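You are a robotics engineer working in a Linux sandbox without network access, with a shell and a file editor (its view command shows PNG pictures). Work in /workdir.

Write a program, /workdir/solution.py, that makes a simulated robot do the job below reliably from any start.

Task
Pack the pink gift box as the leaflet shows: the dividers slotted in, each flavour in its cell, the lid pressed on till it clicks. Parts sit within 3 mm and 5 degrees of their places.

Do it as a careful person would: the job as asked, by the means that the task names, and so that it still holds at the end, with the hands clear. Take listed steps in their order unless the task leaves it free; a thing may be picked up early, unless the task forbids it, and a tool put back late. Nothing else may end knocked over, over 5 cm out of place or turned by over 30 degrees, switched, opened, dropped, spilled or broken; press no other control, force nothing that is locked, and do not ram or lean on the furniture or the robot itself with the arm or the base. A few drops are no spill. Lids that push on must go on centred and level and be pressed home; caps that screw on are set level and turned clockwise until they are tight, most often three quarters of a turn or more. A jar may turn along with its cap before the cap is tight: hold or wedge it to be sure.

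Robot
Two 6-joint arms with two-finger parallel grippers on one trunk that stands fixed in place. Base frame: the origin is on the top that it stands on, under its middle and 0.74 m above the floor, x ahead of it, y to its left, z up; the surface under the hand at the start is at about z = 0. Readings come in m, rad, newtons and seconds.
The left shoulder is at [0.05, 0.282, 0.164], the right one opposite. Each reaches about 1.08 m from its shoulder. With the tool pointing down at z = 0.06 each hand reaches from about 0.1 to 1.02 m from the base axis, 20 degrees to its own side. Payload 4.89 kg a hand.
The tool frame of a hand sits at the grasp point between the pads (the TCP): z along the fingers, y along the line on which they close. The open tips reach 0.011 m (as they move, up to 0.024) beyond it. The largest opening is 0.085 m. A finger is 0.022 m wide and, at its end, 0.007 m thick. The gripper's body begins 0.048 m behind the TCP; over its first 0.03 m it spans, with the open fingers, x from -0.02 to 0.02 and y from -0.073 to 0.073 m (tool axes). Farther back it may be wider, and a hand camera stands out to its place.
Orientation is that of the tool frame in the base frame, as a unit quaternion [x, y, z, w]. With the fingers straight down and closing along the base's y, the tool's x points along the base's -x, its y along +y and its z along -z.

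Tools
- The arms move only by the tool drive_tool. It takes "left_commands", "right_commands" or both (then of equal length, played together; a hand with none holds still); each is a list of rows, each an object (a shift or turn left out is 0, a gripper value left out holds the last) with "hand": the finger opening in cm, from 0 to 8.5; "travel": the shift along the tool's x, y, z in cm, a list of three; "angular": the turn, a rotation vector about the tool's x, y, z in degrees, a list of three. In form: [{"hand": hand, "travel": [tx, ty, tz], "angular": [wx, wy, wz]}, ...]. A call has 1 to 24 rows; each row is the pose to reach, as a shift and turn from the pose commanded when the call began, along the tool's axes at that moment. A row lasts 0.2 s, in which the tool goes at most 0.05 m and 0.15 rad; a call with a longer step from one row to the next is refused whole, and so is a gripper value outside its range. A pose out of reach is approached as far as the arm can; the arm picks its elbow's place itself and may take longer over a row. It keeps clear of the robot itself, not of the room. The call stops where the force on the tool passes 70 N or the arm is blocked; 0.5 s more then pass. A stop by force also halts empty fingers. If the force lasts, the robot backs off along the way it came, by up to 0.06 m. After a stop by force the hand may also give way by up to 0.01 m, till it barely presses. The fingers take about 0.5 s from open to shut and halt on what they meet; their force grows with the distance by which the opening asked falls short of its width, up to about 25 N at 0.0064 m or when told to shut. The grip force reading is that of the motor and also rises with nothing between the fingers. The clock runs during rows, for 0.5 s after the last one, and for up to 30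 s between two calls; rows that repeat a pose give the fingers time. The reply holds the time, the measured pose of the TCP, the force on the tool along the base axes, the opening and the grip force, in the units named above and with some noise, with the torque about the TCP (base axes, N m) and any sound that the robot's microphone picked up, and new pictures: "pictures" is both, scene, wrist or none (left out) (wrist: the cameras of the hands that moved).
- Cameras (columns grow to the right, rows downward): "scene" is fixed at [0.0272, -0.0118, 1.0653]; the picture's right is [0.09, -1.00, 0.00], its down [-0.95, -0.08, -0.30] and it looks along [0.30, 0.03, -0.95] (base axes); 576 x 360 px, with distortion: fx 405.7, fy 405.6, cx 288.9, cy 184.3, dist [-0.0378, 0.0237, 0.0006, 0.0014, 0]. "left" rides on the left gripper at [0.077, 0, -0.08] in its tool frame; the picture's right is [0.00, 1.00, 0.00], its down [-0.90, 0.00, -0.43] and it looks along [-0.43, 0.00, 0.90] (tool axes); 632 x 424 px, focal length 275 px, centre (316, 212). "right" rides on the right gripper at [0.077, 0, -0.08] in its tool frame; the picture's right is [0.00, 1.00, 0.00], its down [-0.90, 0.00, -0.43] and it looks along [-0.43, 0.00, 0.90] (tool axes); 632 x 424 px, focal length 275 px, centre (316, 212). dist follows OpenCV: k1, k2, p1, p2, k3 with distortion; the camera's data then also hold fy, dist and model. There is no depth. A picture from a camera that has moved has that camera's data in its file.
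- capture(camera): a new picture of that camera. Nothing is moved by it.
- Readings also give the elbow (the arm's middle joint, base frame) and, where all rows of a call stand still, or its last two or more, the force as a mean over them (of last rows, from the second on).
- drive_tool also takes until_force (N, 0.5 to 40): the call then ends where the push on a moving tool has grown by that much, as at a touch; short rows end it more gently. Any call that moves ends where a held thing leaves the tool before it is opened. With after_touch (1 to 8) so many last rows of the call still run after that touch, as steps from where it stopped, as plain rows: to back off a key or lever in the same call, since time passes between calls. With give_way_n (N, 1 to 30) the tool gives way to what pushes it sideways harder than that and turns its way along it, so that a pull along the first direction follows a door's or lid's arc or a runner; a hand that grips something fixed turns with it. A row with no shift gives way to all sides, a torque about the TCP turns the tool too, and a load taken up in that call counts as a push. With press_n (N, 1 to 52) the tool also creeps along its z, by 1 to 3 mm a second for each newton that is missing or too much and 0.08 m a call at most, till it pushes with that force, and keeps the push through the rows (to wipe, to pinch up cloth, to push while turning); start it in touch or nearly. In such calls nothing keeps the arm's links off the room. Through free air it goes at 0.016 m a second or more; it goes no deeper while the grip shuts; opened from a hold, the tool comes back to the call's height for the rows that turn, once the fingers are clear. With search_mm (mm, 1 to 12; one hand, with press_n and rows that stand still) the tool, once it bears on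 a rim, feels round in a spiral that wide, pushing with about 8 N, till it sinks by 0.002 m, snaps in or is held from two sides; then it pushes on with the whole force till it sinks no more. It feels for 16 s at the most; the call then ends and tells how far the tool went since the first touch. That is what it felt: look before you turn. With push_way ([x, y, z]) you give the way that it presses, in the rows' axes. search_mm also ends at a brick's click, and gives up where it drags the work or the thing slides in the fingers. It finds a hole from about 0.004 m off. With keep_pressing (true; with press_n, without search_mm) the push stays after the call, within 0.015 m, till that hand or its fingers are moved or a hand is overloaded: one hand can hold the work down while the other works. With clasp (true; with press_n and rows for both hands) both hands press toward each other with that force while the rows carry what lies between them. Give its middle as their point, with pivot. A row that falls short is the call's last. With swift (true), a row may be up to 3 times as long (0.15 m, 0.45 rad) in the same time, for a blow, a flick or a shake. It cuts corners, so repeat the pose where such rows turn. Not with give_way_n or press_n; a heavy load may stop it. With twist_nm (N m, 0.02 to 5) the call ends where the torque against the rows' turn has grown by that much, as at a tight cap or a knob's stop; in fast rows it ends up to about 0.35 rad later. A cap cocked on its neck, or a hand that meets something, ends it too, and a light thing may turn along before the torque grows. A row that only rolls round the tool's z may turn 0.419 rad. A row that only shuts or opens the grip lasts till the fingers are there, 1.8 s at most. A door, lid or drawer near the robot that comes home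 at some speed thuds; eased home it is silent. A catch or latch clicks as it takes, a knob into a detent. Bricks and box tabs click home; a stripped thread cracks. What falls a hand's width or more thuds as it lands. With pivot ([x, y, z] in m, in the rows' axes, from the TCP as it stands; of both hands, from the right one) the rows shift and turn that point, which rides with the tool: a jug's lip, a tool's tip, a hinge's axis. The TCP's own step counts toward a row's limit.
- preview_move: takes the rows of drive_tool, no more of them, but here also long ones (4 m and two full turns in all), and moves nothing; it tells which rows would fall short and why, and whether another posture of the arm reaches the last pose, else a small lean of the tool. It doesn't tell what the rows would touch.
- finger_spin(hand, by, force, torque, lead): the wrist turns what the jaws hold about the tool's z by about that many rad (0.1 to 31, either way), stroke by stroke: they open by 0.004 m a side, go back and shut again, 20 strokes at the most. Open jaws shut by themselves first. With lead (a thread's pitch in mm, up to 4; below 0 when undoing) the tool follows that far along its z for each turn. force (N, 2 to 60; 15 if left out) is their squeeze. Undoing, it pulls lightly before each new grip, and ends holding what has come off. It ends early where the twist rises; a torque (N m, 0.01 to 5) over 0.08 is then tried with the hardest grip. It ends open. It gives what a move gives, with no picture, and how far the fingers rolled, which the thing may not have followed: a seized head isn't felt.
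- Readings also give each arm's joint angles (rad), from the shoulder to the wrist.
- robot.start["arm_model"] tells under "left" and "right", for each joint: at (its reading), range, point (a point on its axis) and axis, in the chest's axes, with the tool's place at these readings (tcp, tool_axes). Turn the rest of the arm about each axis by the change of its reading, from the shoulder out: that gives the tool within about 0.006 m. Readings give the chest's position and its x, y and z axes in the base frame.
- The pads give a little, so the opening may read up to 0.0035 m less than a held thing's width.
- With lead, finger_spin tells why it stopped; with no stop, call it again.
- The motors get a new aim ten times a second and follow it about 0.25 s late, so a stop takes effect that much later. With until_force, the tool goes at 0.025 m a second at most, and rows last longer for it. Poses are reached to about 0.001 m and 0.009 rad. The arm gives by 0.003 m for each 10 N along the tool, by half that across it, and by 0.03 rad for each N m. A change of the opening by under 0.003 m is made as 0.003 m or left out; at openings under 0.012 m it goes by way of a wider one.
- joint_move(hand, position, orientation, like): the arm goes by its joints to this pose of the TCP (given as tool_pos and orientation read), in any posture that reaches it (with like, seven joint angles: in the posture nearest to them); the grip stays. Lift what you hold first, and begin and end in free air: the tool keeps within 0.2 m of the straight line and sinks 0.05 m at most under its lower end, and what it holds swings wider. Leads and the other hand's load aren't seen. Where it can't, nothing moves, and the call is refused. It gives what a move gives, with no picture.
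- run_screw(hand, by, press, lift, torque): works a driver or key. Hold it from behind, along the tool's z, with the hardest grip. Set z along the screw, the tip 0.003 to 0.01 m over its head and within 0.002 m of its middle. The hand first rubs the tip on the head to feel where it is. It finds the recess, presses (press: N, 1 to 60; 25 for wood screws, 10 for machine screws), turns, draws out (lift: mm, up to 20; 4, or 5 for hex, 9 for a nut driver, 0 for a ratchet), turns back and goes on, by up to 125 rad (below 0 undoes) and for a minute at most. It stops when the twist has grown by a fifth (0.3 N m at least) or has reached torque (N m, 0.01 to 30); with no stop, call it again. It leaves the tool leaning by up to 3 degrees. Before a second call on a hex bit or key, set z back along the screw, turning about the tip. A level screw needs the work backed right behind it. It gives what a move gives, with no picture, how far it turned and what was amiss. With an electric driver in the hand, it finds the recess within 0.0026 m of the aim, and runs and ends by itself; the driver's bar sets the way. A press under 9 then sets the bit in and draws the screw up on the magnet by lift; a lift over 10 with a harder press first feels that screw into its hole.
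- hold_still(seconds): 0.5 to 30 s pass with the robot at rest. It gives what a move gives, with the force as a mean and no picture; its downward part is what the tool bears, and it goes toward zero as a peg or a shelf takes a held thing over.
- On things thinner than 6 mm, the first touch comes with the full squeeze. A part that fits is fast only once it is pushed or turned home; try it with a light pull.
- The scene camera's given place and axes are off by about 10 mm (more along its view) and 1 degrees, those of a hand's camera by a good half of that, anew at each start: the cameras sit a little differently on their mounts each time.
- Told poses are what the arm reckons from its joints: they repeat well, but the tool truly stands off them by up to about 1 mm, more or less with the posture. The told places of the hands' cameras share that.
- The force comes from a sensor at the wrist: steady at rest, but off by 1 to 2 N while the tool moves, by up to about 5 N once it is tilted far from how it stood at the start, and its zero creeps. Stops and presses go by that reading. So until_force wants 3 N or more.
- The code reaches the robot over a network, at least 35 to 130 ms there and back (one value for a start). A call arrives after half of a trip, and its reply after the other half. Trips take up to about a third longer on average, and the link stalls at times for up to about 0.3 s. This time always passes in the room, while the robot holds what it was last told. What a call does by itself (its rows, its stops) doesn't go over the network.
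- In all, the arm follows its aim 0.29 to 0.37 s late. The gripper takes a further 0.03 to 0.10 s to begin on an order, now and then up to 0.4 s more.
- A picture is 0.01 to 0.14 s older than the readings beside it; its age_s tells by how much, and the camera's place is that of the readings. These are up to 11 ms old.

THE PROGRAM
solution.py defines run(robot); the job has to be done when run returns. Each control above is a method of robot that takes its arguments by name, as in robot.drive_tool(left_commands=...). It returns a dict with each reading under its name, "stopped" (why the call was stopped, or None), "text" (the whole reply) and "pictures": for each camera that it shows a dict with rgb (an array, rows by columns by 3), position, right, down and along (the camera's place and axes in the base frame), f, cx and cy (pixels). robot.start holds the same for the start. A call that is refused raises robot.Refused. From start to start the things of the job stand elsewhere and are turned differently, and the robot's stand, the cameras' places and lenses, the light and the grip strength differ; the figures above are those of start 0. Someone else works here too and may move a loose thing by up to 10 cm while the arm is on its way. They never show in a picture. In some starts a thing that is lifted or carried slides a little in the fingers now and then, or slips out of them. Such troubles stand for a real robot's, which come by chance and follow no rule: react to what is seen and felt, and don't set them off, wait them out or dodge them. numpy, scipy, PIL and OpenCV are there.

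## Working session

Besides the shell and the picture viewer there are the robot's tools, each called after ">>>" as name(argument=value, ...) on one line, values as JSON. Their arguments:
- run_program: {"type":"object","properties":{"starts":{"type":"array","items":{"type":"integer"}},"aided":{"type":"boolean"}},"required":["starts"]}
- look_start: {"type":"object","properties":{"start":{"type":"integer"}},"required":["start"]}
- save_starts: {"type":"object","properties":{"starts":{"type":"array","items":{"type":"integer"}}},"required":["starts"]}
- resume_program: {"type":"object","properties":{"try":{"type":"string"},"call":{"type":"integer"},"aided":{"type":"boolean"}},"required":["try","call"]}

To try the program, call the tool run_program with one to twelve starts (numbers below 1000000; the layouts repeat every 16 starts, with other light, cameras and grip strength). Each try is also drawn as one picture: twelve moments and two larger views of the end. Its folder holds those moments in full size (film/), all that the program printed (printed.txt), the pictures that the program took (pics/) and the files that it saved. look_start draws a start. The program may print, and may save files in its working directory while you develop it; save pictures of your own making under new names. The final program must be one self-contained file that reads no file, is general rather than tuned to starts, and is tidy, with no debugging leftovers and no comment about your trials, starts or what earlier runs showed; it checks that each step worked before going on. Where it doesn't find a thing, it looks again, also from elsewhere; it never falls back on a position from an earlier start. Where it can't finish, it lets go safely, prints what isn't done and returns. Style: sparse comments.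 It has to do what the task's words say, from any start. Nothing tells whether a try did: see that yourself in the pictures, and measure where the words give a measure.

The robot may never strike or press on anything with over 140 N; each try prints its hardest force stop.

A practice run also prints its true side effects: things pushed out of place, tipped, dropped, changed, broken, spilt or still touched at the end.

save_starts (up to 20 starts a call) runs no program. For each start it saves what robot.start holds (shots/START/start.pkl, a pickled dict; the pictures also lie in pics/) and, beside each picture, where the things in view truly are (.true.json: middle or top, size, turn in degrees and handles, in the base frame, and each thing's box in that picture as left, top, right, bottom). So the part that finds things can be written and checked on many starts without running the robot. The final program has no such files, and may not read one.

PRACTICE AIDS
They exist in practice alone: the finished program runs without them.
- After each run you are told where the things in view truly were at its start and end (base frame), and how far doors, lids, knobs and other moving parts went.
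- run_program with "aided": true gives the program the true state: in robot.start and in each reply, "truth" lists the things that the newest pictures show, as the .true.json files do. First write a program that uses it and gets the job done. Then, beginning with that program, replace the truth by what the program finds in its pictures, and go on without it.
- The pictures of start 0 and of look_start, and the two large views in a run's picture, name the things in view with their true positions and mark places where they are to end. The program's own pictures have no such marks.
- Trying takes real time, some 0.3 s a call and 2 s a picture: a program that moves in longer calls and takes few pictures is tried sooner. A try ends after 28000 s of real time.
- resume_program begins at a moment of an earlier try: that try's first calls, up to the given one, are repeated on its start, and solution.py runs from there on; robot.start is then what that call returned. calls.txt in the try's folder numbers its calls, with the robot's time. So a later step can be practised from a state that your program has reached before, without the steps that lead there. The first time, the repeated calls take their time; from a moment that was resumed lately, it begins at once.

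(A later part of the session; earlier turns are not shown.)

```bash
cd /workdir && ls && ls dev src && wc -l src/* && cat build.sh
```

```text
__pycache__
build.sh
dev
final_v1.py
final_v2.py
final_v3.py
final_v4.py
pics
runs
shots
solution.py
src
src_v2
src_v3
src_v4
start0
summ.py
dev:
ba.py
boxmove.py
cal.pkl
cal.py
cal022.pkl
cal2.py
cal3.py
cal4.py
cal5.py
col.py
collect.py
crk.pkl
d1.py
d2.py
d3.py
data.py
dims.py
dims2.py
div.pkl
div2.pkl
drop.py
drop2.py
e1.py
e2.py
ed.py
h1.py
held022.pkl
k1.py
k10.py
k11.py
k12.py
k13.py
k14.py
k15.py
k16.py
k17.py
k18.py
k19.py
k2.py
k20.py
k21.py
k22.py
k23.py
k24.py
k25.py
k26.py
k27.py
k28.py
k29.py
k3.py
k30.py
k31.py
k32.py
k33.py
k34.py
k35.py
k36.py
k37.py
k38.py
k39.py
k4.py
k40.py
k41.py
k42.py
k43.py
k44.py
k45.py
k46.py
k47.py
k48.py
k49.py
k5.py
k6.py
k60.py
k61.py
k62.py
k63.py
k64.py
k65.py
k66.py
k67.py
k68.py
k7.py
k70.py
k71.py
k72.py
k73.py
k74.py
k75.py
k76.py
k77.py
k78.py
k8.py
k9.py
leaf.py
lying.pkl
mk21.py
mont.py
o.sh
off.py
phys.py
ref.pkl
res.py
shallow.py
t1.py
t2.py
t3.py
t4.py
t5.py
t6.py
t7.py
tum.py
tum2.py
v.py
wrap.py
x0.py

src:
a_head.py
b_shapes.py
c_find.py
c_see.py
d_arm.py
e_job.py
   76 src/a_head.py
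  106 src/b_shapes.py
  293 src/c_find.py
  226 src/c_see.py
  261 src/d_arm.py
  786 src/e_job.py
 1748 total
#!/bin/bash
cd /workdir
if [ "$1" = final ]; then cat src/a_head.py src/b_shapes.py src/c_see.py src/c_find.py src/d_arm.py src/e_job.py | grep -v '#DBG$' > solution.py
else cat src/a_head.py src/b_shapes.py src/c_see.py src/c_find.py src/d_arm.py src/e_job.py dev/wrap.py > solution.py; fi
python -m py_compile solution.py && wc -l solution.py
```

```bash
cd /workdir && cat src/a_head.py src/e_job.py
```

```text
"""Packs the pink gift box: teal divider, white dividers, crackers by flavour, lid."""
import collections
import copy
import itertools

import cv2
import numpy as np
from scipy import ndimage
from scipy.spatial.transform import Rotation

X, Y, Z = np.eye(3)


class Trouble(Exception):
    """A step could not be done."""


def spin(axis, angle):
    return Rotation.from_rotvec(np.asarray(axis, float) * angle).as_matrix()


def pose(position=(0, 0, 0), axes=np.eye(3)):
    out = np.eye(4)
    out[:3, :3], out[:3, 3] = axes, position
    return out


def shift(x=0.0, y=0.0, z=0.0):
    return pose((x, y, z))


def turn(axis, angle):
    return pose(axes=spin(axis, angle))


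def upright(position, yaw):
    return pose(position, spin(Z, yaw))


def pointing_down(position, yaw, lean=0.0):
    return upright(position, yaw) @ turn(Y, np.pi + lean)


def inverse(frame):
    return pose(-frame[:3, :3].T @ frame[:3, 3], frame[:3, :3].T)


def apply(frame, points):
    return np.asarray(points) @ frame[:3, :3].T + frame[:3, 3]


def yaw_of(frame):
    return np.arctan2(frame[1, 0], frame[0, 0])


def rotvec(frame):
    return Rotation.from_matrix(frame[:3, :3]).as_rotvec()


def norm(vectors):
    return np.linalg.norm(vectors, axis=-1)


def unit(vectors):
    return vectors / np.maximum(norm(vectors), 1e-12)[..., None]


def gap(a, b):
    """Distance and angle between two frames."""
    return norm(a[:3, 3] - b[:3, 3]), norm(rotvec(inverse(a) @ b))


def blend(a, b, share):
    return pose(a[:3, 3] + share * (b[:3, 3] - a[:3, 3]), a[:3, :3] @ spin(rotvec(inverse(a) @ b), share))


# ---------------------------------------------------------------- grips

# How deep the fingers take a part from above, and how far from its middle they may.
TOP_GRIPS = {"teal": (0.023, (0, 0.036)), "white": (0.023, (0.021, 0.04)), "lid": (0.019, (0,)),
             **dict.fromkeys(FLAVOURS, (0.0155, (0,)))}
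Grip = collections.namedtuple("Grip", "cost tool width")


def top_grips(kind):
    """Ways to hold a part by its faces, fit for setting it in; the tool is given in the part's frame."""
    depth, offsets = TOP_GRIPS[kind]
    width = SHAPES[kind].size[1]
    for offset, lean in itertools.product(offsets, (0, 0.2, -0.2, 0.4, -0.4)):
        tips = pointing_down((-offset, 0, SHAPES[kind].top - depth + 0.011 * abs(lean)), 0, lean)
        yield Grip(0.03 * abs(lean) + 0.02 * (offset != offsets[0]), tips @ shift(z=-finger_reach(width)), width)


def edge_grips(kind):
    """Ways to hold a part that lies on a face."""
    _, thick, width = BULK[kind]
    offsets = () if kind == "lid" else (0,) if kind in FLAVOURS else (0.039, -0.039, 0.01, -0.01, 0)
    for offset, flip, lean in itertools.product(offsets, (0, np.pi), (0, 0.2, -0.2)):
        tips = shift(offset, max(0.0022 - thick / 2, -0.007) + 0.011 * abs(lean), width / 2) @ turn(X, -np.pi / 2)
        tool = tips @ pointing_down((0, 0, 0), flip, lean) @ shift(z=-finger_reach(width))
        yield Grip(0.1 + 0.05 * abs(lean) + 0.01 * (abs(offset) < 0.02), tool, width)


def squeeze(kind, width):
    """The opening to ask for; a cracker gets about half the full force."""
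    return width - 0.0039 if kind in FLAVOURS else 0.0


def let_go(kind, width):
    return width + (0.0068 if kind in FLAVOURS else 0.013)


def is_from_top(hold):
    return abs(hold[2, 1]) < 0.5


def centred(kind, hold):
    """The hold as the closing fingers leave it: square and midway between them."""
    middle, across = SHAPES[kind].middle, hold[:3, np.abs(hold[1, :3]).argmax()]
    square = Rotation.align_vectors([Y * np.sign(across[1])], [across])[0].as_matrix()
    return pose(apply(hold, middle) * (1, 0, 1), square @ hold[:3, :3]) @ shift(*-middle)


def solids(kind, frame):
    length, width, height = BULK[kind]
    if kind == "box":
        return ([block(frame @ shift(side * 0.0768, 0, 0.023), (0.0053, 0.0615, 0.023)) for side in (-1, 1)]
                + [block(frame @ shift(0, side * 0.056, 0.023), (0.082, 0.0055, 0.023)) for side in (-1, 1)])
    body = [block(frame @ shift(z=height / 2), (length / 2, width / 2, height / 2))]
    return body + [block(frame @ shift(z=0.051), (0.03, 0.006, 0.012))] * (kind == "lid")


def load_spheres(kind, hold):
    radius = min(BULK[kind][1] / 2, 0.02)
    spans = [np.linspace(radius, size - radius, int(np.ceil(size / 0.022))) for size in BULK[kind]]
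    points = apply(hold, np.array(list(itertools.product(*spans))) - np.multiply(BULK[kind], (0.5, 0.5, 0)))
    return np.c_[points, np.full(len(points), radius)]


# ---------------------------------------------------------------- the job

TABLE = block(shift(0.3, 0, -0.5), (2, 2, 0.5))
# Room left for whatever stands on the table: low things in the work area, tall ones to its sides.
CLUTTER = [block(shift(0.3, 0, -0.5), (2, 2, 0.572))] + [block(shift(0.6, side), (0.4, 0.42, 0.3)) for side in (-1, 1)]
WORK_MIDDLE, WORK_RADIUS = np.array([0.3, 0.0]), 0.58
NEAR_PARK, FAR_PARK = 0.9, 2.65
HOVER, CARRY = 0.08, 0.095
ON_TABLE = 0.02, 0.02, 0, 0, 0, 0.1
SIDEWAYS, LENGTHWAYS = ((0, 0.05), (0, -0.05)), ((0.05, 0), (-0.05, 0))
# Small shifts (x, y, yaw) to try when a part stands on the edge of its slot.
FEELERS = np.multiply(sorted(itertools.product((0, 1, -1, 2, -2), (0, 1, -1, 2, -2), (0, 1, -1)),
                             key=lambda step: np.square(step) @ (1, 1.1, 2.5))[1:21], (0.0012, 0.0007, 0.007))


def camera_at(arm, position, yaw, lean=0.3):
    tool = pointing_down((0, 0, 0), yaw, lean)
    return shift(*(position - apply(tool, arm.mount[:3, 3]))) @ tool


def wall(x):
    return block(shift(x + 1), (1, 2, 2))


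def backed(tool, length=HOVER):
    return tool @ shift(z=-length)


class Job:
    def __init__(self, robot):
        self.arms = [Arm(robot, "right"), Arm(robot, "left")]
        self.behind = [block(shift(0.7, 0, 0.14), (0.26, 0.6, 0.14)), wall(0.63)]
        self.box = None
        self.loose = {kind: [] for kind in TOP_GRIPS}
        self.packed = {}
        self.kind = self.held = None
        self.upset, self.missed, self.barred = False, [], []
        self.overview, self.bare = [], None
        self.surveys = self.searches = 0

    # ---- moving

    def other(self, arm):
        return self.arms[arm is self.arms[0]]

    def carry_height(self):
        """A divider rides higher, as an end of it may swing down."""
        return CARRY + 0.04 * bool(self.held and self.held[0] in DIVIDERS)

    def things(self):
        known = [(kind, frame) for kind, found in self.loose.items() for sure, frame in found if sure > 0.5]
        known += [(kind, self.box @ place) for kind, place in self.packed.values()] + [("box", self.box)]
        return [solid for kind, frame in known for solid in solids(kind, frame)]

    def try_go(self, arm, goal):
        other = self.other(arm)
        obstacles = MAST + self.behind + CLUTTER + other.as_obstacles()
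        if len(other.load):
            obstacles += solids(self.held[0], other.aim @ self.held[1])
        for path in itertools.islice(arm.routes(goal, obstacles), 6):
            if arm.reaches(path[np.linspace(0, len(path) - 1, min(24, len(path))).astype(int)]):
                arrived = arm.follow(path, rest=1)
                if arm.reply["stopped"]:
                    raise Trouble("the hand was stopped on its way")
                return arrived
        return False

    def go(self, arm, goal):
        if not self.try_go(arm, goal):
            raise Trouble("there was no clear way for the arm")

    def work_with(self, arm, heading=NEAR_PARK):
        """Parks the other arm."""
        other, self.arm = self.other(arm), arm
        if not other.is_parked(heading) and not self.try_go(other, other.parked(heading)):
            self.go(arm, arm.parked(NEAR_PARK))
            self.go(other, other.parked(heading))

    def rise(self, arm):
        """Lifts the hand and its load over the things on the table."""
        spheres = np.vstack([hand_spheres(arm.grip), arm.load])
        lack = self.carry_height() - (apply(arm.aim, spheres[:, :3])[:, 2] - spheres[:, 3]).min()
        if lack > 0.005:
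            start = arm.aim
            first = backed(start, min(lack, 0.025))
            arm.move([first], pace=0.25)
            arm.move([shift(z=lack + start[2, 3] - first[2, 3]) @ first], rest=1)

    def room_at(self, arm, tool, opening, obstacles):
        """The empty hand's clearance on its way in to a pose; the fingers may come near the things themselves."""
        if arm.clearance([tool], self.things() + [TABLE], opening, NO_LOAD)[0] < 0:
            return -1.0
        return min(0.025, arm.clearance([tool, backed(tool)], MAST + self.behind + obstacles, opening, NO_LOAD).min())

    # ---- looking

    def view(self, arm):
        picture = arm.look()
        picture.block_out(arm.upper_links() + self.other(arm).upper_links())
        return picture

    def views(self, arm, tools):
        pictures = [self.view(arm) for tool in tools if self.try_go(arm, tool)]
        if not pictures:
            raise Trouble("the camera could not be brought over the table")
        return pictures

    def side_view(self, arm, steps=SIDEWAYS + LENGTHWAYS):
        """A picture from a little to one side, for depth."""
        start = arm.aim
        for step in steps:
            if self.try_go(arm, start @ shift(*step)):
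                return [arm.look()]
        return []

    def views_around(self, point):
        tools = []
        for yaw, side in ((-1.2, -1), (0, 0), (1.2, 1)):
            position = max(point[0] - 0.04, 0.22), point[1] - 0.06 * side, 0.36 if point[0] < 0.35 else 0.44
            tools.append(camera_at(self.arm, position, yaw, 0.0 if self.held else 0.3))
        return self.views(self.arm, tools)

    def survey(self, arm):
        """Pictures of the whole table, from other places each time."""
        spots = [(0.4, 0.3, 0), (0.32, 0.17, -2.2), (0.3, -0.08, -1.57), (0.36, -0.05, 0)]
        jitter = np.random.default_rng(self.surveys).uniform(-1, 1, (len(spots), 3)) * (0.05, 0.08, 0.6) * (self.surveys > 1)
        self.surveys += 1
        return self.views(arm, [camera_at(arm, (x, arm.sign * y, 0.44), arm.sign * yaw) for x, y, yaw in spots + jitter])

    def guess_box(self, arm, survey):
        """The likeliest place of the box for a camera whose mount is not yet known; it sets the arm's lens to suit."""
        shape, guesses = SHAPES["box"], [(0.0, None, np.eye(4))]
        plan = plan_view(survey, evidence_for("pink"), 0.04, WORK_MIDDLE, WORK_RADIUS)
        starts = [upright((x, y, 0), yaw) for x, y, yaw in bars(plan, WORK_MIDDLE, *shape.size[:2], 5)]
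        for start in starts + [self.box] * (self.box is not None):
            arm.lens = np.eye(4)
            box, quality = fit(shape, start, survey, ON_TABLE, (20, 12, 8, 4, 3), calibrate=True)
            if quality > 0.75 and sum(picture.shows(box[:3, 3] + corner) for picture in survey for corner in shape.corners) > 8:
                guesses.append((quality, box, arm.lens))
        _, box, arm.lens = max(guesses, key=lambda guess: guess[0])
        return box

    def see_leaflet(self, pictures):
        """Keeps the arms off the leaflet and the wall behind it; print that is not seen may lie to either side."""
        foot = find_leaflet(pictures)
        if foot is not None:
            ends = print_ends(foot, pictures)
            middle, half = ends.mean() - PRINT_OFFSET, (LEAFLET_WIDTH + PRINT_WIDTH - np.ptp(ends)) / 2 + 0.012
            self.behind = [block(foot @ shift(middle, 0.05, 0.155), (half, 0.055, 0.16)), wall(foot[0, 3] + 0.19)]
            print("leaflet", apply(foot, middle * X) * 1000, round(half, 3), find_leaflet.last)  #DBG

    def calibrate(self, arm):
        """Finds the box and the leaflet, and from several views of the box how the arm's camera really sits."""
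        shape = SHAPES["box"]
        arm.lens, arm.calibrated = np.eye(4), False
        survey = self.survey(arm)
        box = self.guess_box(arm, survey)
        if box is None:
            raise Trouble("the box was not found")
        self.see_leaflet(self.overview + survey)
        close = []
        turns = [pointing_down((*box[:2, 3], height), yaw_of(box) + quarter * np.pi / 2)
                 for quarter, height in enumerate((0.13, 0.17, 0.13, 0.17))]
        for tool in sorted(turns, key=lambda tool: arm.posture(tool[None])[1][0]):
            aside = unit(np.r_[WORK_MIDDLE - box[:2, 3], 0])
            if any(self.try_go(arm, shift(*(aside + Z) * step) @ tool) for step in (0, 0.03, 0.06)):
                close.append(arm.look())
        box = fit(shape, box, survey + close, ON_TABLE, (16, 8, 4), calibrate=True)[0]
        arm.calibrated = True
        box = fit(shape, box, survey + close, ON_TABLE, (4, 3, 2), calibrate=True)[0]
        qualities = [fit(shape, box, [picture], [1e-6] * 6, (3,))[1] for picture in close]
        print("calibrated", arm.side, arm.lens[:3, 3] * 1000, np.degrees(rotvec(arm.lens)), np.array(qualities))  #DBG
        if len(close) < 2 or min(qualities) < 0.55 or np.mean(qualities) < 0.8:
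            arm.calibrated = False
            raise Trouble("the views of the box do not agree")
        self.box = self.facing(box)
        self.overview += survey

    def facing(self, frame):
        """Keeps the same end of the box in front, for it looks alike both ways round."""
        last = -Y if self.box is None else self.box[:3, 0]
        return frame if frame[:3, 0] @ last > 0 else frame @ turn(Z, np.pi)

    def take_stock(self):
        for arm in self.arms:
            arm.follow([shift(z=max(0, 0.4 - arm.aim[2, 3])) @ arm.aim])
        for attempt, arm in itertools.product(range(5), self.arms[::-1]):
            try:
                if not arm.calibrated:
                    self.work_with(arm, FAR_PARK if attempt % 2 else NEAR_PARK)
                    self.calibrate(arm)
            except Trouble as trouble:
                print(f"{arm.side} camera: {trouble}")
        if not all(arm.calibrated for arm in self.arms):
            raise Trouble("the box was not found")
        self.see_leaflet(self.overview)
        self.note(self.overview)
        bare = plan_view(self.overview, lambda picture: picture.colour("white"), 0.0, WORK_MIDDLE, WORK_RADIUS) > 0.4
        self.bare = (ndimage.distance_transform_edt(bare) - ndimage.distance_transform_edt(~bare)).astype(np.float32) * CELL

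    def bare_room(self, points):
        """How far the bare table reaches around the points; below zero where it is taken."""
        return sample(self.bare, (points[:, :2] - WORK_MIDDLE + WORK_RADIUS) / CELL).min()

    def wanted(self, kind):
        return sum(name == kind and step not in self.packed for step, (name, _) in enumerate(STEPS))

    def find_fallen(self, kind, pictures, middle, radius):
        cells = [self.box @ place for step, (name, place) in enumerate(STEPS) if name in FLAVOURS and step not in self.packed]
        cells = [cell for cell in cells if kind in FLAVOURS and norm(cell[:2, 3] - middle[:2]) < radius]
< truncated lines 351-574 >
...@ frame  #DBG
            print("held", round(sure, 2), change[:3, 3] * 1000, np.degrees(rotvec(change)))  #DBG
            return sure, frame

        sure, frame = matched([shift(x, 0, z) for x in along[:1 if kind in FLAVOURS else 3] for z in (0, 0.007)], 0)
        if sure < (0.85 if may_swing else 0.55):
            pivots, depths = np.array([0, 1, -1, 2, -2, 3, -3, 4, -4]) * 0.16, np.arange(4 if may_swing else 2) * 0.007
            moves = [shift(x, 0, z) @ turn(Y, pivot) for pivot in pivots for x in along for z in depths]
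            if may_swing:
                tips, top = finger_reach(picture.opening), apply(hold, shape.top * Z)[2]
                moves += [shift(z=tips) @ turn(X, roll) @ shift(z=-0.003 - top) for roll in (0.2, -0.2, 0.4, -0.4)]
            wide = matched(moves, 0.025 * may_swing)
            if sure < 0.55 or wide[0] > sure + 0.17:
                sure, frame = wide
        if sure < 0.35:
            raise Trouble("it does not sit in the fingers as it should")
        self.hold(kind, inverse(picture.tool) @ frame)

    def meetings(self, place):
        """Ways for the other hand to take the held part from above, as (giver's tool, part's frame, grip), the best first."""
        giver, taker = self.arm, self.other(self.arm)
        kind, hold = self.held
        grips = [(same, grip) for same in symmetries(kind) for grip in top_grips(kind)]
        costs = [grip.cost + 0.05 * (not self.ways_in(taker, FAR_PARK, kind, inverse(grip.tool), place)) for _, grip in grips]
        found = []
        for x, y, yaw, quarter in itertools.product((0.28, 0.34, 0.4), (-0.14, 0, 0.14), (-0.6, 0, 0.6), range(4)):
            tool = upright((x, y, 0.17), yaw) @ turn(X, np.pi - giver.sign * 0.8) @ turn(Z, quarter * np.pi / 2)
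            frames = [tool @ hold @ same for same, _ in grips]
            tools = np.array([frame @ grip.tool for frame, (_, grip) in zip(frames, grips)])
            around = MAST + self.behind + CLUTTER
            room = np.minimum(taker.clearance(tools, around, 0.04), taker.clearance(tools @ shift(z=-HOVER), around, 0.04))
            room = np.where(tools[:, 2, 2] < -0.5, np.minimum(room, giver.clearance([tool, backed(tool)], around).min()), -1)
            if room.max() > 0.01:
                between = taker.clearance(tools, giver.as_obstacles(tool), 0.04)
                over_box = 0.02 * (norm(tool[:2, 3] - self.box[:2, 3]) < 0.13)
                found += [(costs[i] + over_box - min(room[i], 0.03) - min(between[i], 0.01), tool, frames[i], grips[i][1])
                          for i in np.flatnonzero((room > 0.01) & (between > 0.001))]
        return [item[1:] for item in sorted(found, key=lambda item: item[0])]

    def hand_over(self, place):
        """Passes a part that was picked up by its edges to the other hand."""
        giver, taker = self.arm, self.other(self.arm)
        kind = self.held[0]
        if kind not in FLAVOURS:
            self.see_held(giver.look())
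        for tool, frame, grip in self.meetings(place)[:10]:
            taker.set_grip(grip.width + 0.02)
            if self.try_go(giver, tool) and self.try_go(taker, backed(frame @ grip.tool)) and taker.reaches([frame @ grip.tool]):
                break
            self.work_with(giver)
        else:
            raise Trouble("the hands found no place to meet")
        frame = giver.tool @ inverse(tool) @ frame
        fingers = [apply(giver.tool, solid) for solid in gripper_corners(giver.opening)]
        starts = [shift(*giver.tool[:3, 2] * slid) @ frame for slid in (0, 0.005, 0.01)]
        pictures = [taker.look()] + self.side_view(taker)
        sure, seen = best_match(SHAPES[kind], starts, pictures, (0.003, 0.004, 0.003, 0.03, 0.02, 0.03), lambda _: fingers)
        print("handover", tool[:3, 3], grip.cost, round(sure, 2), (inverse(frame) @ seen)[:3, 3] * 1000, np.degrees(rotvec(inverse(frame) @ seen)))  #DBG
        if sure < 0.25:
            raise Trouble("the other hand does not see it where it should be")
        self.take(taker, kind, seen, grip)
        giver.load = NO_LOAD
        giver.set_grip(min(giver.opening + 0.016, 0.085))
        giver.move([backed(giver.aim)], pace=0.3)
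        taker.move([backed(taker.aim, 0.03)], pace=0.5)
        self.work_with(taker)

    # ---- setting down

    def free_spots(self, kind):
        """Places on the bare table with room for the part, the roomiest first."""
        obstacles, spots = self.things() + self.behind + MAST, []
        length, width = BULK[kind][:2]
        outline = np.array(list(itertools.product(np.linspace(-length, length, 7) / 2, np.linspace(-width, width, 5) / 2, [0.01])))
        for x, y, yaw in itertools.product(np.arange(0.16, 0.5, 0.02), np.arange(-0.4, 0.41, 0.02), np.arange(4) * np.pi / 4):
            points = apply(upright((x, y, 0), yaw), outline)
            if self.bare_room(points) > 0.005:
                least = min(self.bare_room(points), *(distance(points, obstacle).min() for obstacle in obstacles))
                spots.append((min(least, 0.04) - 0.04 * norm((x, y) - WORK_MIDDLE), upright((x, y, 0), yaw)))
        return [spot for _, spot in ranked(spots)]

    def set_down(self):
        """Puts the held part on a free spot of the table."""
        arm, (kind, hold) = self.arm, self.held
        _, thick, height = BULK[kind]
        rest = np.eye(4) if is_from_top(hold) else shift(0, height / 2, thick / 2) @ turn(X, np.pi / 2)
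        parked, taken = self.other(arm).as_obstacles()[:8], []
        for spot, flip in itertools.product(self.free_spots(kind)[:200], (0, np.pi)):
            frame = spot @ turn(Z, flip) @ rest
            tool = frame @ inverse(hold)
            if any(gap(spot, other)[0] < 0.06 for other in taken) or self.room_at(arm, shift(z=0.003) @ tool, arm.opening + 0.015, parked) < 0.01:
                continue
            if self.try_go(arm, shift(z=self.carry_height()) @ tool):
                if arm.follow([shift(z=0.03) @ tool], pace=0.1, until_force=4):
                    arm.follow([shift(z=-0.004) @ tool], pace=0.025, until_force=3)
                if arm.tool[2, 3] - tool[2, 3] < 0.007 + 0.004 * len(taken):
                    self.loose[kind].insert(0, (1.0, frame))
                    return self.release()
                self.rise(arm)
                taken.append(spot)
        raise Trouble("there was no room to put it down")

    def release(self):
        arm, kind = self.arm, self.held[0]
        self.held, arm.load = None, NO_LOAD
        arm.set_grip(min(let_go(kind, arm.opening), 0.085))
        arm.move([backed(arm.aim, 0.025)], pace=0.25)
        arm.move([shift(z=HOVER - 0.025) @ arm.aim], rest=1)

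    def free_hands(self):
        """After a mishap: puts down what is held and returns the point to look round, the box or where the part fell."""
        point = None
        if self.held and not len(self.arm.load):
            point, self.held = (self.arm.tool @ self.held[1])[:3, 3], None
        for arm in self.arms:
            self.rise(arm)
        self.work_with(self.arm, FAR_PARK if self.other(self.arm).is_parked(FAR_PARK) else NEAR_PARK)
        if self.held:
            self.set_down()
            point = self.box[:3, 3]
        return point

    # ---- setting in

    def hover(self, place):
        """Carries the held part high over its place; returns the place, turned the way that suits the arm."""
        arm, hold, height = self.arm, self.held[1], self.carry_height()

        def effort(way):
            rolls = arm.posture(np.array([arm.aim, self.over(way[1], height)]))[1]
            return 0.001 * abs(rolls[1] - rolls[0]) - way[0]

        for heading in (NEAR_PARK, FAR_PARK)[self.other(arm).is_parked(FAR_PARK):]:
            for _, turned in sorted(self.ways_in(arm, heading, *self.held, place), key=effort):
                self.work_with(arm, heading)
                seated = self.box @ turned @ inverse(hold)
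                if self.try_go(arm, self.over(turned, height)) and arm.reaches([shift(z=-0.004) @ seated]):
                    return turned
                self.barred.append((arm, heading, seated))
        raise Trouble("it cannot be set in with this grip")

    def over(self, place, height):
        return self.box @ shift(z=height - place[2, 3]) @ place @ inverse(self.held[1])

    def bring(self, place):
        """Brings the held part to just over its place, as two looks confirm; returns the part's seat."""
        arm = self.arm
        low, least = (0.078, 0.6) if self.held[0] == "lid" else (RIM + 0.014, 0.75)
        for _ in range(5):
            turned = self.hover(place)
            for height in (self.carry_height(), low):
                aimed = self.over(turned, height)
                if height == low and not arm.follow([self.over(turned, 0.085), aimed], pace=0.1, rest=2, until_force=4):
                    raise Trouble("something is in the way")
                picture, box = arm.look(), self.box
                self.see_held(picture)
                if not self.see_box([picture], least):
                    self.rise(arm)
                    self.seek_box()
                    least = 0.5
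                    break
                if height == low and gap(box, self.box)[0] > 0.004:
                    raise Trouble("something in its way has moved the box")
                if norm((aimed - self.over(turned, height))[:2, 3]) > 0.004 or gap(aimed, self.over(turned, height))[1] > 0.06:
                    self.rise(arm)
                    break
            else:
                return self.box @ turned
        raise Trouble("the box or the part keeps moving")

    def feel_in(self, seat):
        """Lowers the part, feeling for the slot where it catches; True once it is far enough in to settle by itself."""
        arm, (kind, hold) = self.arm, self.held
        free, taps, lowest = arm.force[2], 6 if kind in FLAVOURS else 28, np.inf
        goal, feelers = seat, []
        height = min((arm.tool @ hold)[2, 3], RIM + 0.014) - seat[2, 3]
        while height > -0.006:
            height -= 0.006
            arm.aim = blend(arm.aim, arm.tool, 0.6)
            arrived = arm.follow([shift(z=height) @ goal @ inverse(hold)], pace=0.025, rest=2, until_force=3)
            left = (arm.tool @ hold)[2, 3] - seat[2, 3]
            off = inverse(seat) @ arm.tool @ hold  #DBG
            if arrived and arm.force[2] - free < 2:
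                continue
            print("   in %.1f" % (1000 * height), off[:3, 3] * 1000, np.degrees(rotvec(off)), arm.force, arrived)  #DBG
            if left < 0.008:
                break
            guided = kind in DIVIDERS and left < 0.027
            if left < lowest - 0.002:
                lowest, feelers = left, [goal @ upright((x, y, 0), yaw) for x, y, yaw in FEELERS[:2 if guided else 20]]
            if not taps or not feelers:
                return guided
            goal, height, taps = feelers.pop(0), max(left, lowest) + 0.001, taps - 1
            arm.move([shift(z=height - left) @ arm.aim, shift(z=height) @ goal @ inverse(hold)], pace=0.025, rest=1)
        return True

    def press_home(self):
        """Presses the lid down in small steps till it clicks, and a little more."""
        arm, free, enough = self.arm, self.arm.force[2], 58
        arm.heard = ""
        for _ in range(30):
            arm.follow([shift(z=-0.0015) @ arm.aim], rest=2)
            print("   lid", arm.tool[:3, 3] * 1000, arm.force, arm.heard)  #DBG
            clicked, push = "snap" in arm.heard or "click" in arm.heard, arm.force[2] - free
            if clicked:
                enough = min(enough, push + 6)
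            if push > enough:
                break
        arm.move([shift(z=0.0005) @ arm.tool], pace=0.1, rest=2)
        return clicked

    def set_in(self, place):
        for _ in range(3):
            if self.feel_in(self.bring(place)) and (self.held[0] != "lid" or self.press_home()):
                return self.release()
            self.rise(self.arm)
            self.seek_box()
        raise Trouble("it does not go in")

    def check_seat(self, kind, place):
        """Looks whether the part is in its place; one that sits amiss is listed as loose."""
        pictures = [self.arm.look()]
        for steps in (SIDEWAYS + LENGTHWAYS, LENGTHWAYS + SIDEWAYS):
            pictures += self.side_view(self.arm, steps)
            self.see_box(pictures)
            seat = self.box @ place
            sure, frame = match_seated(kind, seat, pictures)
            off, within = middle_of(kind, frame) - middle_of(kind, seat), 0.01 if kind == "lid" else 0.003
            print("seated", kind, round(sure, 2), (middle_of(kind, inverse(seat) @ frame) - SHAPES[kind].middle) * 1000, np.degrees(rotvec(inverse(seat) @ frame)))  #DBG
            if sure > 0.45 and norm(off) < within and off[2] < 0.003 and gap(seat, frame)[1] < 0.08:
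                return
        if sure > 0.45:
            self.loose[kind].insert(0, (1.0, frame))
        else:
            self.look_over(self.box[:3, 3])
        raise Trouble("it does not sit in its place")

    def pack(self, step):
        self.kind, place = kind, place = STEPS[step]
        self.searches, self.missed = 0, []
        for attempt in range(12):
            try:
                self.upset = attempt > 0
                point = self.free_hands() if self.upset else None
                if point is not None:
                    self.look_over(point)
                self.fetch(kind, place)
                if not is_from_top(self.held[1]):
                    self.hand_over(place)
                self.set_in(place)
                self.check_seat(kind, place)
                self.packed[step] = kind, place
                return
            except Trouble as trouble:
                print(f"{kind}: {trouble}")
        raise Trouble(f"the {kind} part could not be packed")

    def pack_all(self):
        for step in range(len(STEPS)):
            print("==", STEPS[step][0])  #DBG
            self.pack(step)

    def stand_back(self):
        """Puts down what is still held and parks both arms."""
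        try:
            if self.held:
                self.free_hands()
        except Trouble:
            if self.held and len(self.arm.load):
                self.arm.follow([shift(z=-self.arm.aim[2, 3]) @ self.arm.aim], pace=0.05, until_force=4)
                self.release()
        for arm in self.arms:
            self.rise(arm)
        self.work_with(self.arm)
        self.go(self.arm, self.arm.parked(NEAR_PARK))


def run(robot):
    job = Job(robot)
    try:
        job.take_stock()
        job.pack_all()
    except Trouble as trouble:
        left = [kind for step, (kind, _) in enumerate(STEPS) if step not in job.packed]
        print(f"Stopped, as {trouble}. Not packed: {', '.join(left)}.")
    try:
        job.stand_back()
    except Trouble as trouble:
        print(f"The arms are not parked: {trouble}.")
```

```bash
cd /workdir && sed -n 268,500p src/e_job.py
```

```text
    def wanted(self, kind):
        return sum(name == kind and step not in self.packed for step, (name, _) in enumerate(STEPS))

    def find_fallen(self, kind, pictures, middle, radius):
        cells = [self.box @ place for step, (name, place) in enumerate(STEPS) if name in FLAVOURS and step not in self.packed]
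        cells = [cell for cell in cells if kind in FLAVOURS and norm(cell[:2, 3] - middle[:2]) < radius]
        return find_tumbled(kind, pictures, middle, radius) + find_caught(kind, cells, pictures)

    def note(self, pictures, middle=WORK_MIDDLE, radius=WORK_RADIUS):
        """Replaces what is known of the loose parts that the pictures cover within the radius."""
        for kind in filter(self.wanted, self.loose):
            found = find(kind, pictures, middle, radius)
            if kind in DIVIDERS or kind == self.kind != "lid":
                found += find(kind, pictures, middle, radius, lying=True)
            if kind == self.kind:
                found += self.find_fallen(kind, pictures, middle, radius)
            unseen = [(sure, frame) for sure, frame in self.loose[kind] if norm(frame[:2, 3] - middle[:2]) > radius
                      or sum(picture.shows(middle_of(kind, frame)) for picture in pictures) < 2]
            self.keep(kind, found + unseen)

    def keep(self, kind, found):
        """Lists the likeliest of these as the loose parts of this kind, with one that is in the box's way first."""
        found = distinct(kind, [(sure, frame) for sure, frame in found if sure > 0.25 and self.may_be_loose(kind, frame)])
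        found = [(sure if rank < self.wanted(kind) else min(sure, 0.5), frame) for rank, (sure, frame) in enumerate(found)]
        self.loose[kind] = sorted(found, key=lambda item: not (item[0] > 0.4 and self.is_over_box(kind, item[1])))
        print("noted", kind, [(round(sure, 2), frame[:3, 3].round(3).tolist(), "lying" * is_lying(frame)) for sure, frame in self.loose[kind]])  #DBG

    def is_over_box(self, kind, frame, margin=0.018):
        return (np.abs(apply(inverse(self.box), middle_of(kind, frame))) < np.divide(BULK["box"], 2) + margin)[:2].all()

    def may_be_loose(self, kind, frame):
        middle = middle_of(kind, frame)
        if frame[0, 3] < -0.04 or any(distance(middle, obstacle) < 0.012 for obstacle in self.behind + MAST):
            return False
        others = [solids(name, other)[0] for name, found in self.loose.items() for sure, other in found if name != kind and sure > 0.7]
        if self.upset and kind == self.kind and any(distance(middle, solid) < 0.002 for solid in others):
            return False
        misses = sum(norm((middle - point)[:2]) < 0.045 for point, _ in self.missed)
        if kind == self.kind and misses > 2 + self.searches and not self.is_over_box(kind, frame):
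            return False
        lifted = middle[2] - SHAPES[kind].middle[2]
        if kind == "lid" and self.is_over_box(kind, frame) and lifted < 0.025:
            return False
        return not any(name == kind and overlap(kind, frame, self.box @ place) and lifted < 0.015
                       for name, place in self.packed.values())

    def covers(self, picture, box):
        """The corners of what hides the box."""
        parts = [(kind, box @ place) for kind, place in self.packed.values() if kind in FLAVOURS]
        if self.held:
            parts.append((self.held[0], picture.tool @ self.held[1]))
        return [apply(frame, SHAPES[kind].corners) for kind, frame in parts]

    def box_shape(self):
        return SHAPES["box under lid" if self.kind == "lid" else "box"]

    def match_box(self, box, pictures):
        """How sure it is that the box is near this frame, and the fitted frame; a far shift has to fit clearly better."""
        near, far = (fit(self.box_shape(), box, pictures, (0.01, 0.01, 0, 0, 0, 0.1), reaches,
                         lambda picture: self.covers(picture, box)) for reaches in ((3, 3, 2), (8, 5, 3, 2)))
        frame, quality = near if gap(near[0], far[0])[0] > 0.002 and near[1] > far[1] - 0.08 else far
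        return quality, frame

    def see_box(self, pictures, least=0.5):
        """Updates the box's place; False if it is not where it was."""
        sure, box = self.match_box(self.box, pictures)
        print("box", round(sure, 2), (box - self.box)[:2, 3] * 1000, np.degrees(yaw_of(inverse(self.box) @ box)).round(2))  #DBG
        if sure > least:
            self.box = box
        return sure > least

    def seek_box(self):
        for attempt in range(4):
            pictures = self.survey(self.arm) if attempt else self.views_around(self.box[:3, 3])
            plan = plan_view(pictures, evidence_for(self.box_shape().stuff[0]), 0.04, WORK_MIDDLE, WORK_RADIUS)
            starts = [upright((x, y, 0), yaw) for x, y, yaw in bars(plan, WORK_MIDDLE, *BULK["box"][:2], 5, rim_score)]
            found = [self.match_box(self.facing(start), pictures) for start in starts if self.may_be_loose("box", start)]
            sure, box = max(found, key=lambda item: item[0], default=(0, None))
            print("sought box", sure, box is not None and box[:2, 3])  #DBG
            if sure > 0.6:
                self.box = box
                return
        raise Trouble("the box was not found")

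    def look_over(self, point):
        """Looks round a point, and brings the box and the loose parts there up to date."""
        self.arm.set_grip(0.085)
        pictures = self.views_around(point)
        if norm(point[:2] - self.box[:2, 3]) < 0.1 and not self.see_box(pictures):
            self.seek_box()
        self.note(pictures, point[:2], 0.2)

    # ---- picking

    def is_barred(self, arm, heading, tool):
        """Whether the robot has turned down a pose like this one."""
        return any(which is arm and heading <= parked and np.all(np.less(gap(tool, other), (0.012, 0.1)))
                   for which, parked, other in self.barred)

    def ways_in(self, arm, heading, kind, hold, place):
        """The turns of the place that the arm can set the part into, as (clearance, place)."""
        parked = self.other(arm).as_obstacles(self.other(arm).parked(heading))[:8]
        opening, ways = let_go(kind, SHAPES[kind].size[1]), []
        for turned in (place, place @ turn(Z, np.pi)):
            tool = self.box @ turned @ inverse(hold)
            if not self.is_barred(arm, heading, tool):
                ways.append((self.room_at(arm, tool, opening, parked), turned))
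        return [way for way in ways if way[0] > 0]

    def plans(self, kind, frame, place):
        """Ways to pick the part, as (arm, the other's heading, the part's frame, grip, opening), the best first."""
        plans = []
        for arm, heading in itertools.product(self.arms, (NEAR_PARK, FAR_PARK)):
            other = self.other(arm)
            parked = other.as_obstacles(other.parked(heading))[:8]
            change = 0.004 * (arm is not self.arm) + 0.002 * (not other.is_parked(heading))
            for same, grip in itertools.product(symmetries(kind), [*top_grips(kind), *edge_grips(kind)]):
                tool, hold = frame @ same @ grip.tool, inverse(grip.tool)
                if tool[2, 2] > -0.65:
                    continue
                ways = self.ways_in(arm, heading, kind, hold, place) if is_from_top(hold) else [(0.025, place)]
                at_box = max((room for room, _ in ways), default=-0.05)
                lifted = arm.clearance([shift(z=CARRY) @ tool], MAST + parked, grip.width, load_spheres(kind, hold))[0]
                for spare in (0.022, 0.008):
                    opening = grip.width + spare
                    room = min(self.room_at(arm, tool, opening, parked), lifted)
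                    risk = 0.05 * sum(norm(tool[:3, 3] - point) < 0.015 and opening > wide - 0.001 for point, wide in self.missed)
                    tips = apply(tool, corners((-0.011, -opening / 2 - 0.007, 0.022), (0.011, opening / 2 + 0.007, 0.022)))
                    if tips[:, 2].min() < 0.026 and not is_from_top(hold):
                        risk += 5 * np.clip(0.005 - self.bare_room(tips), 0, 0.02)
                    if room > 0:
                        cost = grip.cost + change + risk + 0.03 * tool[2, 2] - min(room, at_box) - 0.5 * spare
                        plans.append((cost, arm, heading, frame @ same, grip, opening))
        return [plan[1:] for plan in sorted(plans, key=lambda plan: plan[0])]

    def approach(self, kind, frame, place):
        """Brings a hand over the part; returns the part's frame as that hand takes it, and the grip."""
        plans = (plan for plan in self.plans(kind, frame, place) if not self.is_barred(*plan[:2], plan[2] @ plan[3].tool))
        for arm, heading, frame, grip, opening in itertools.islice(plans, 24):
            self.work_with(arm, heading)
            arm.set_grip(opening)
            if self.try_go(arm, backed(frame @ grip.tool)) and arm.reaches([frame @ grip.tool, shift(z=0.05) @ backed(frame @ grip.tool, 0.025)]):
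                print("plan", kind, arm.side, heading, round(grip.cost, 3), round(opening, 4), frame[:3, 3] * 1000)  #DBG
                return frame, grip
            self.barred.append((arm, heading, frame @ grip.tool))
        print("no plan", kind, frame[:3, 3])  #DBG
        return None, None

    def search(self):
        if self.searches == 6:
            raise Trouble("it was not found within reach")
        self.work_with(self.other(self.arm) if self.searches % 2 else self.arm)
        self.arm.set_grip(0.085)
        self.note(self.survey(self.arm))
        self.searches += 1

    def look_closely(self, kind, frame):
        """Matches the part under the hand; returns how sure that is, and its frame."""
        pictures, along = [self.arm.look()], (0, 0.007, -0.007, 0.014, -0.014)
        askew = is_askew(frame) or bool(self.missed)
        seen, fitted = match_loose(kind, frame, pictures, along, askew)
        if seen > 0.3 or self.upset:
            pictures += self.side_view(self.arm)
            seen, fitted = match_loose(kind, fitted, pictures, along[:3], askew)
        if self.upset or 0.3 < seen < 0.6:
            middle, toppled = middle_of(kind, frame), 0.045 * (kind in DIVIDERS)
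            rivals = [(sure, other) for sure, other in self.find_fallen(kind, pictures, middle, 0.12) if overlap(kind, frame, other)
                      or norm((middle_of(kind, other) - middle)[:2]) < toppled and self.may_be_loose(kind, other)]
            seen, fitted = ranked([(seen, fitted)] + rivals)[0]
        if kind in FLAVOURS and is_lying(fitted) and len(pictures) == 2:
            seen, fitted = ranked(match_face(match_face(start, pictures)[1], pictures) for start in (frame, fitted) if is_lying(start))[0]
        if self.is_over_box(kind, fitted, -0.01):
            fitted = resting(SHAPES[kind], fitted, FLOOR)
        return seen, min((fitted @ same for same in symmetries(kind)), key=lambda turned: gap(frame, turned)[1])

    def fetch(self, kind, place):
        looked = []
        for _ in range(14):
            while not self.loose[kind]:
                self.search()
            sure, known = self.loose[kind].pop(0)
            frame, grip = self.approach(kind, known, place)
            if grip is None:
                continue
            seen, fitted = self.look_closely(kind, frame)
            print("close", round(seen, 2), (inverse(frame) @ fitted)[:3, 3] * 1000, np.degrees(rotvec(inverse(frame) @ fitted)), fitted[:3, 3] * 1000)  #DBG
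            if seen < 0.4 or not self.may_be_loose(kind, fitted):
                if sure > 0.5 and all(gap(frame, other)[0] > 0.12 for other in looked):
                    looked.append(frame)
                    self.look_over(frame[:3, 3])
                continue
            self.loose[kind].insert(0, (1.0, fitted))
            if np.all(np.less(gap(frame, fitted), (0.007, 0.15))):
                self.take(self.arm, kind, fitted, grip)
                self.loose[kind].pop(0)
                return self.rise(self.arm)
        raise Trouble("it could not be picked up")

    def take(self, arm, kind, frame, grip):
        tool, opening = frame @ grip.tool, arm.grip
        arm.move([backed(tool, 0.06), backed(tool, 0.035)], rest=2)
        free, arm.aim = arm.force, blend(arm.aim, arm.tool, 0.6)
        if arm.follow([tool], pace=0.05, rest=2, until_force=5) and norm(arm.force - free) < 3:
            arm.set_grip(squeeze(kind, grip.width))
            print("gripped", arm.opening, arm.reply[arm.side + "_finger_force"], arm.force)  #DBG
            if abs(arm.opening - grip.width) < 0.003 and arm.reply[arm.side + "_finger_force"] > 4:
                self.arm = arm
                return self.hold(kind, centred(kind, inverse(arm.tool) @ frame))
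            arm.set_grip(opening)
        print("missed", arm.force - free, (inverse(tool) @ arm.tool)[:3, 3] * 1000)  #DBG
        self.missed.append((tool[:3, 3], opening))
        arm.move([backed(arm.aim, 0.04)], pace=0.25)
        raise Trouble("the fingers did not get it")

    def hold(self, kind, frame):
        self.held = kind, frame
        self.arm.load = load_spheres(kind, frame)

    def see_held(self, picture):
        """Measures how far the part has slid or turned between the fingers."""
        kind, hold = self.held
        shape, along = SHAPES[kind].in_hand(), (0, 0.007, -0.007)
        may_swing = kind in DIVIDERS and is_from_top(hold)

        def matched(moves, sway):
            slack = (0.001, 0.001, 0.004, sway, 0.006 + sway, 0.01) if is_from_top(hold) else (0.002, 0.004, 0.001, 0.01, 0.01, 0.03)
            sure, frame = best_match(shape, [picture.tool @ move @ hold for move in moves], [picture], slack)
            pitched = sagged(shape, frame, picture) if may_swing and sure > 0.35 else frame
            sure, frame = (sure, frame) if pitched is frame else match(shape, pitched, [picture], slack)
            change = inverse(picture.tool @ hold) @ frame  #DBG
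            print("held", round(sure, 2), change[:3, 3] * 1000, np.degrees(rotvec(change)))  #DBG
            return sure, frame
```

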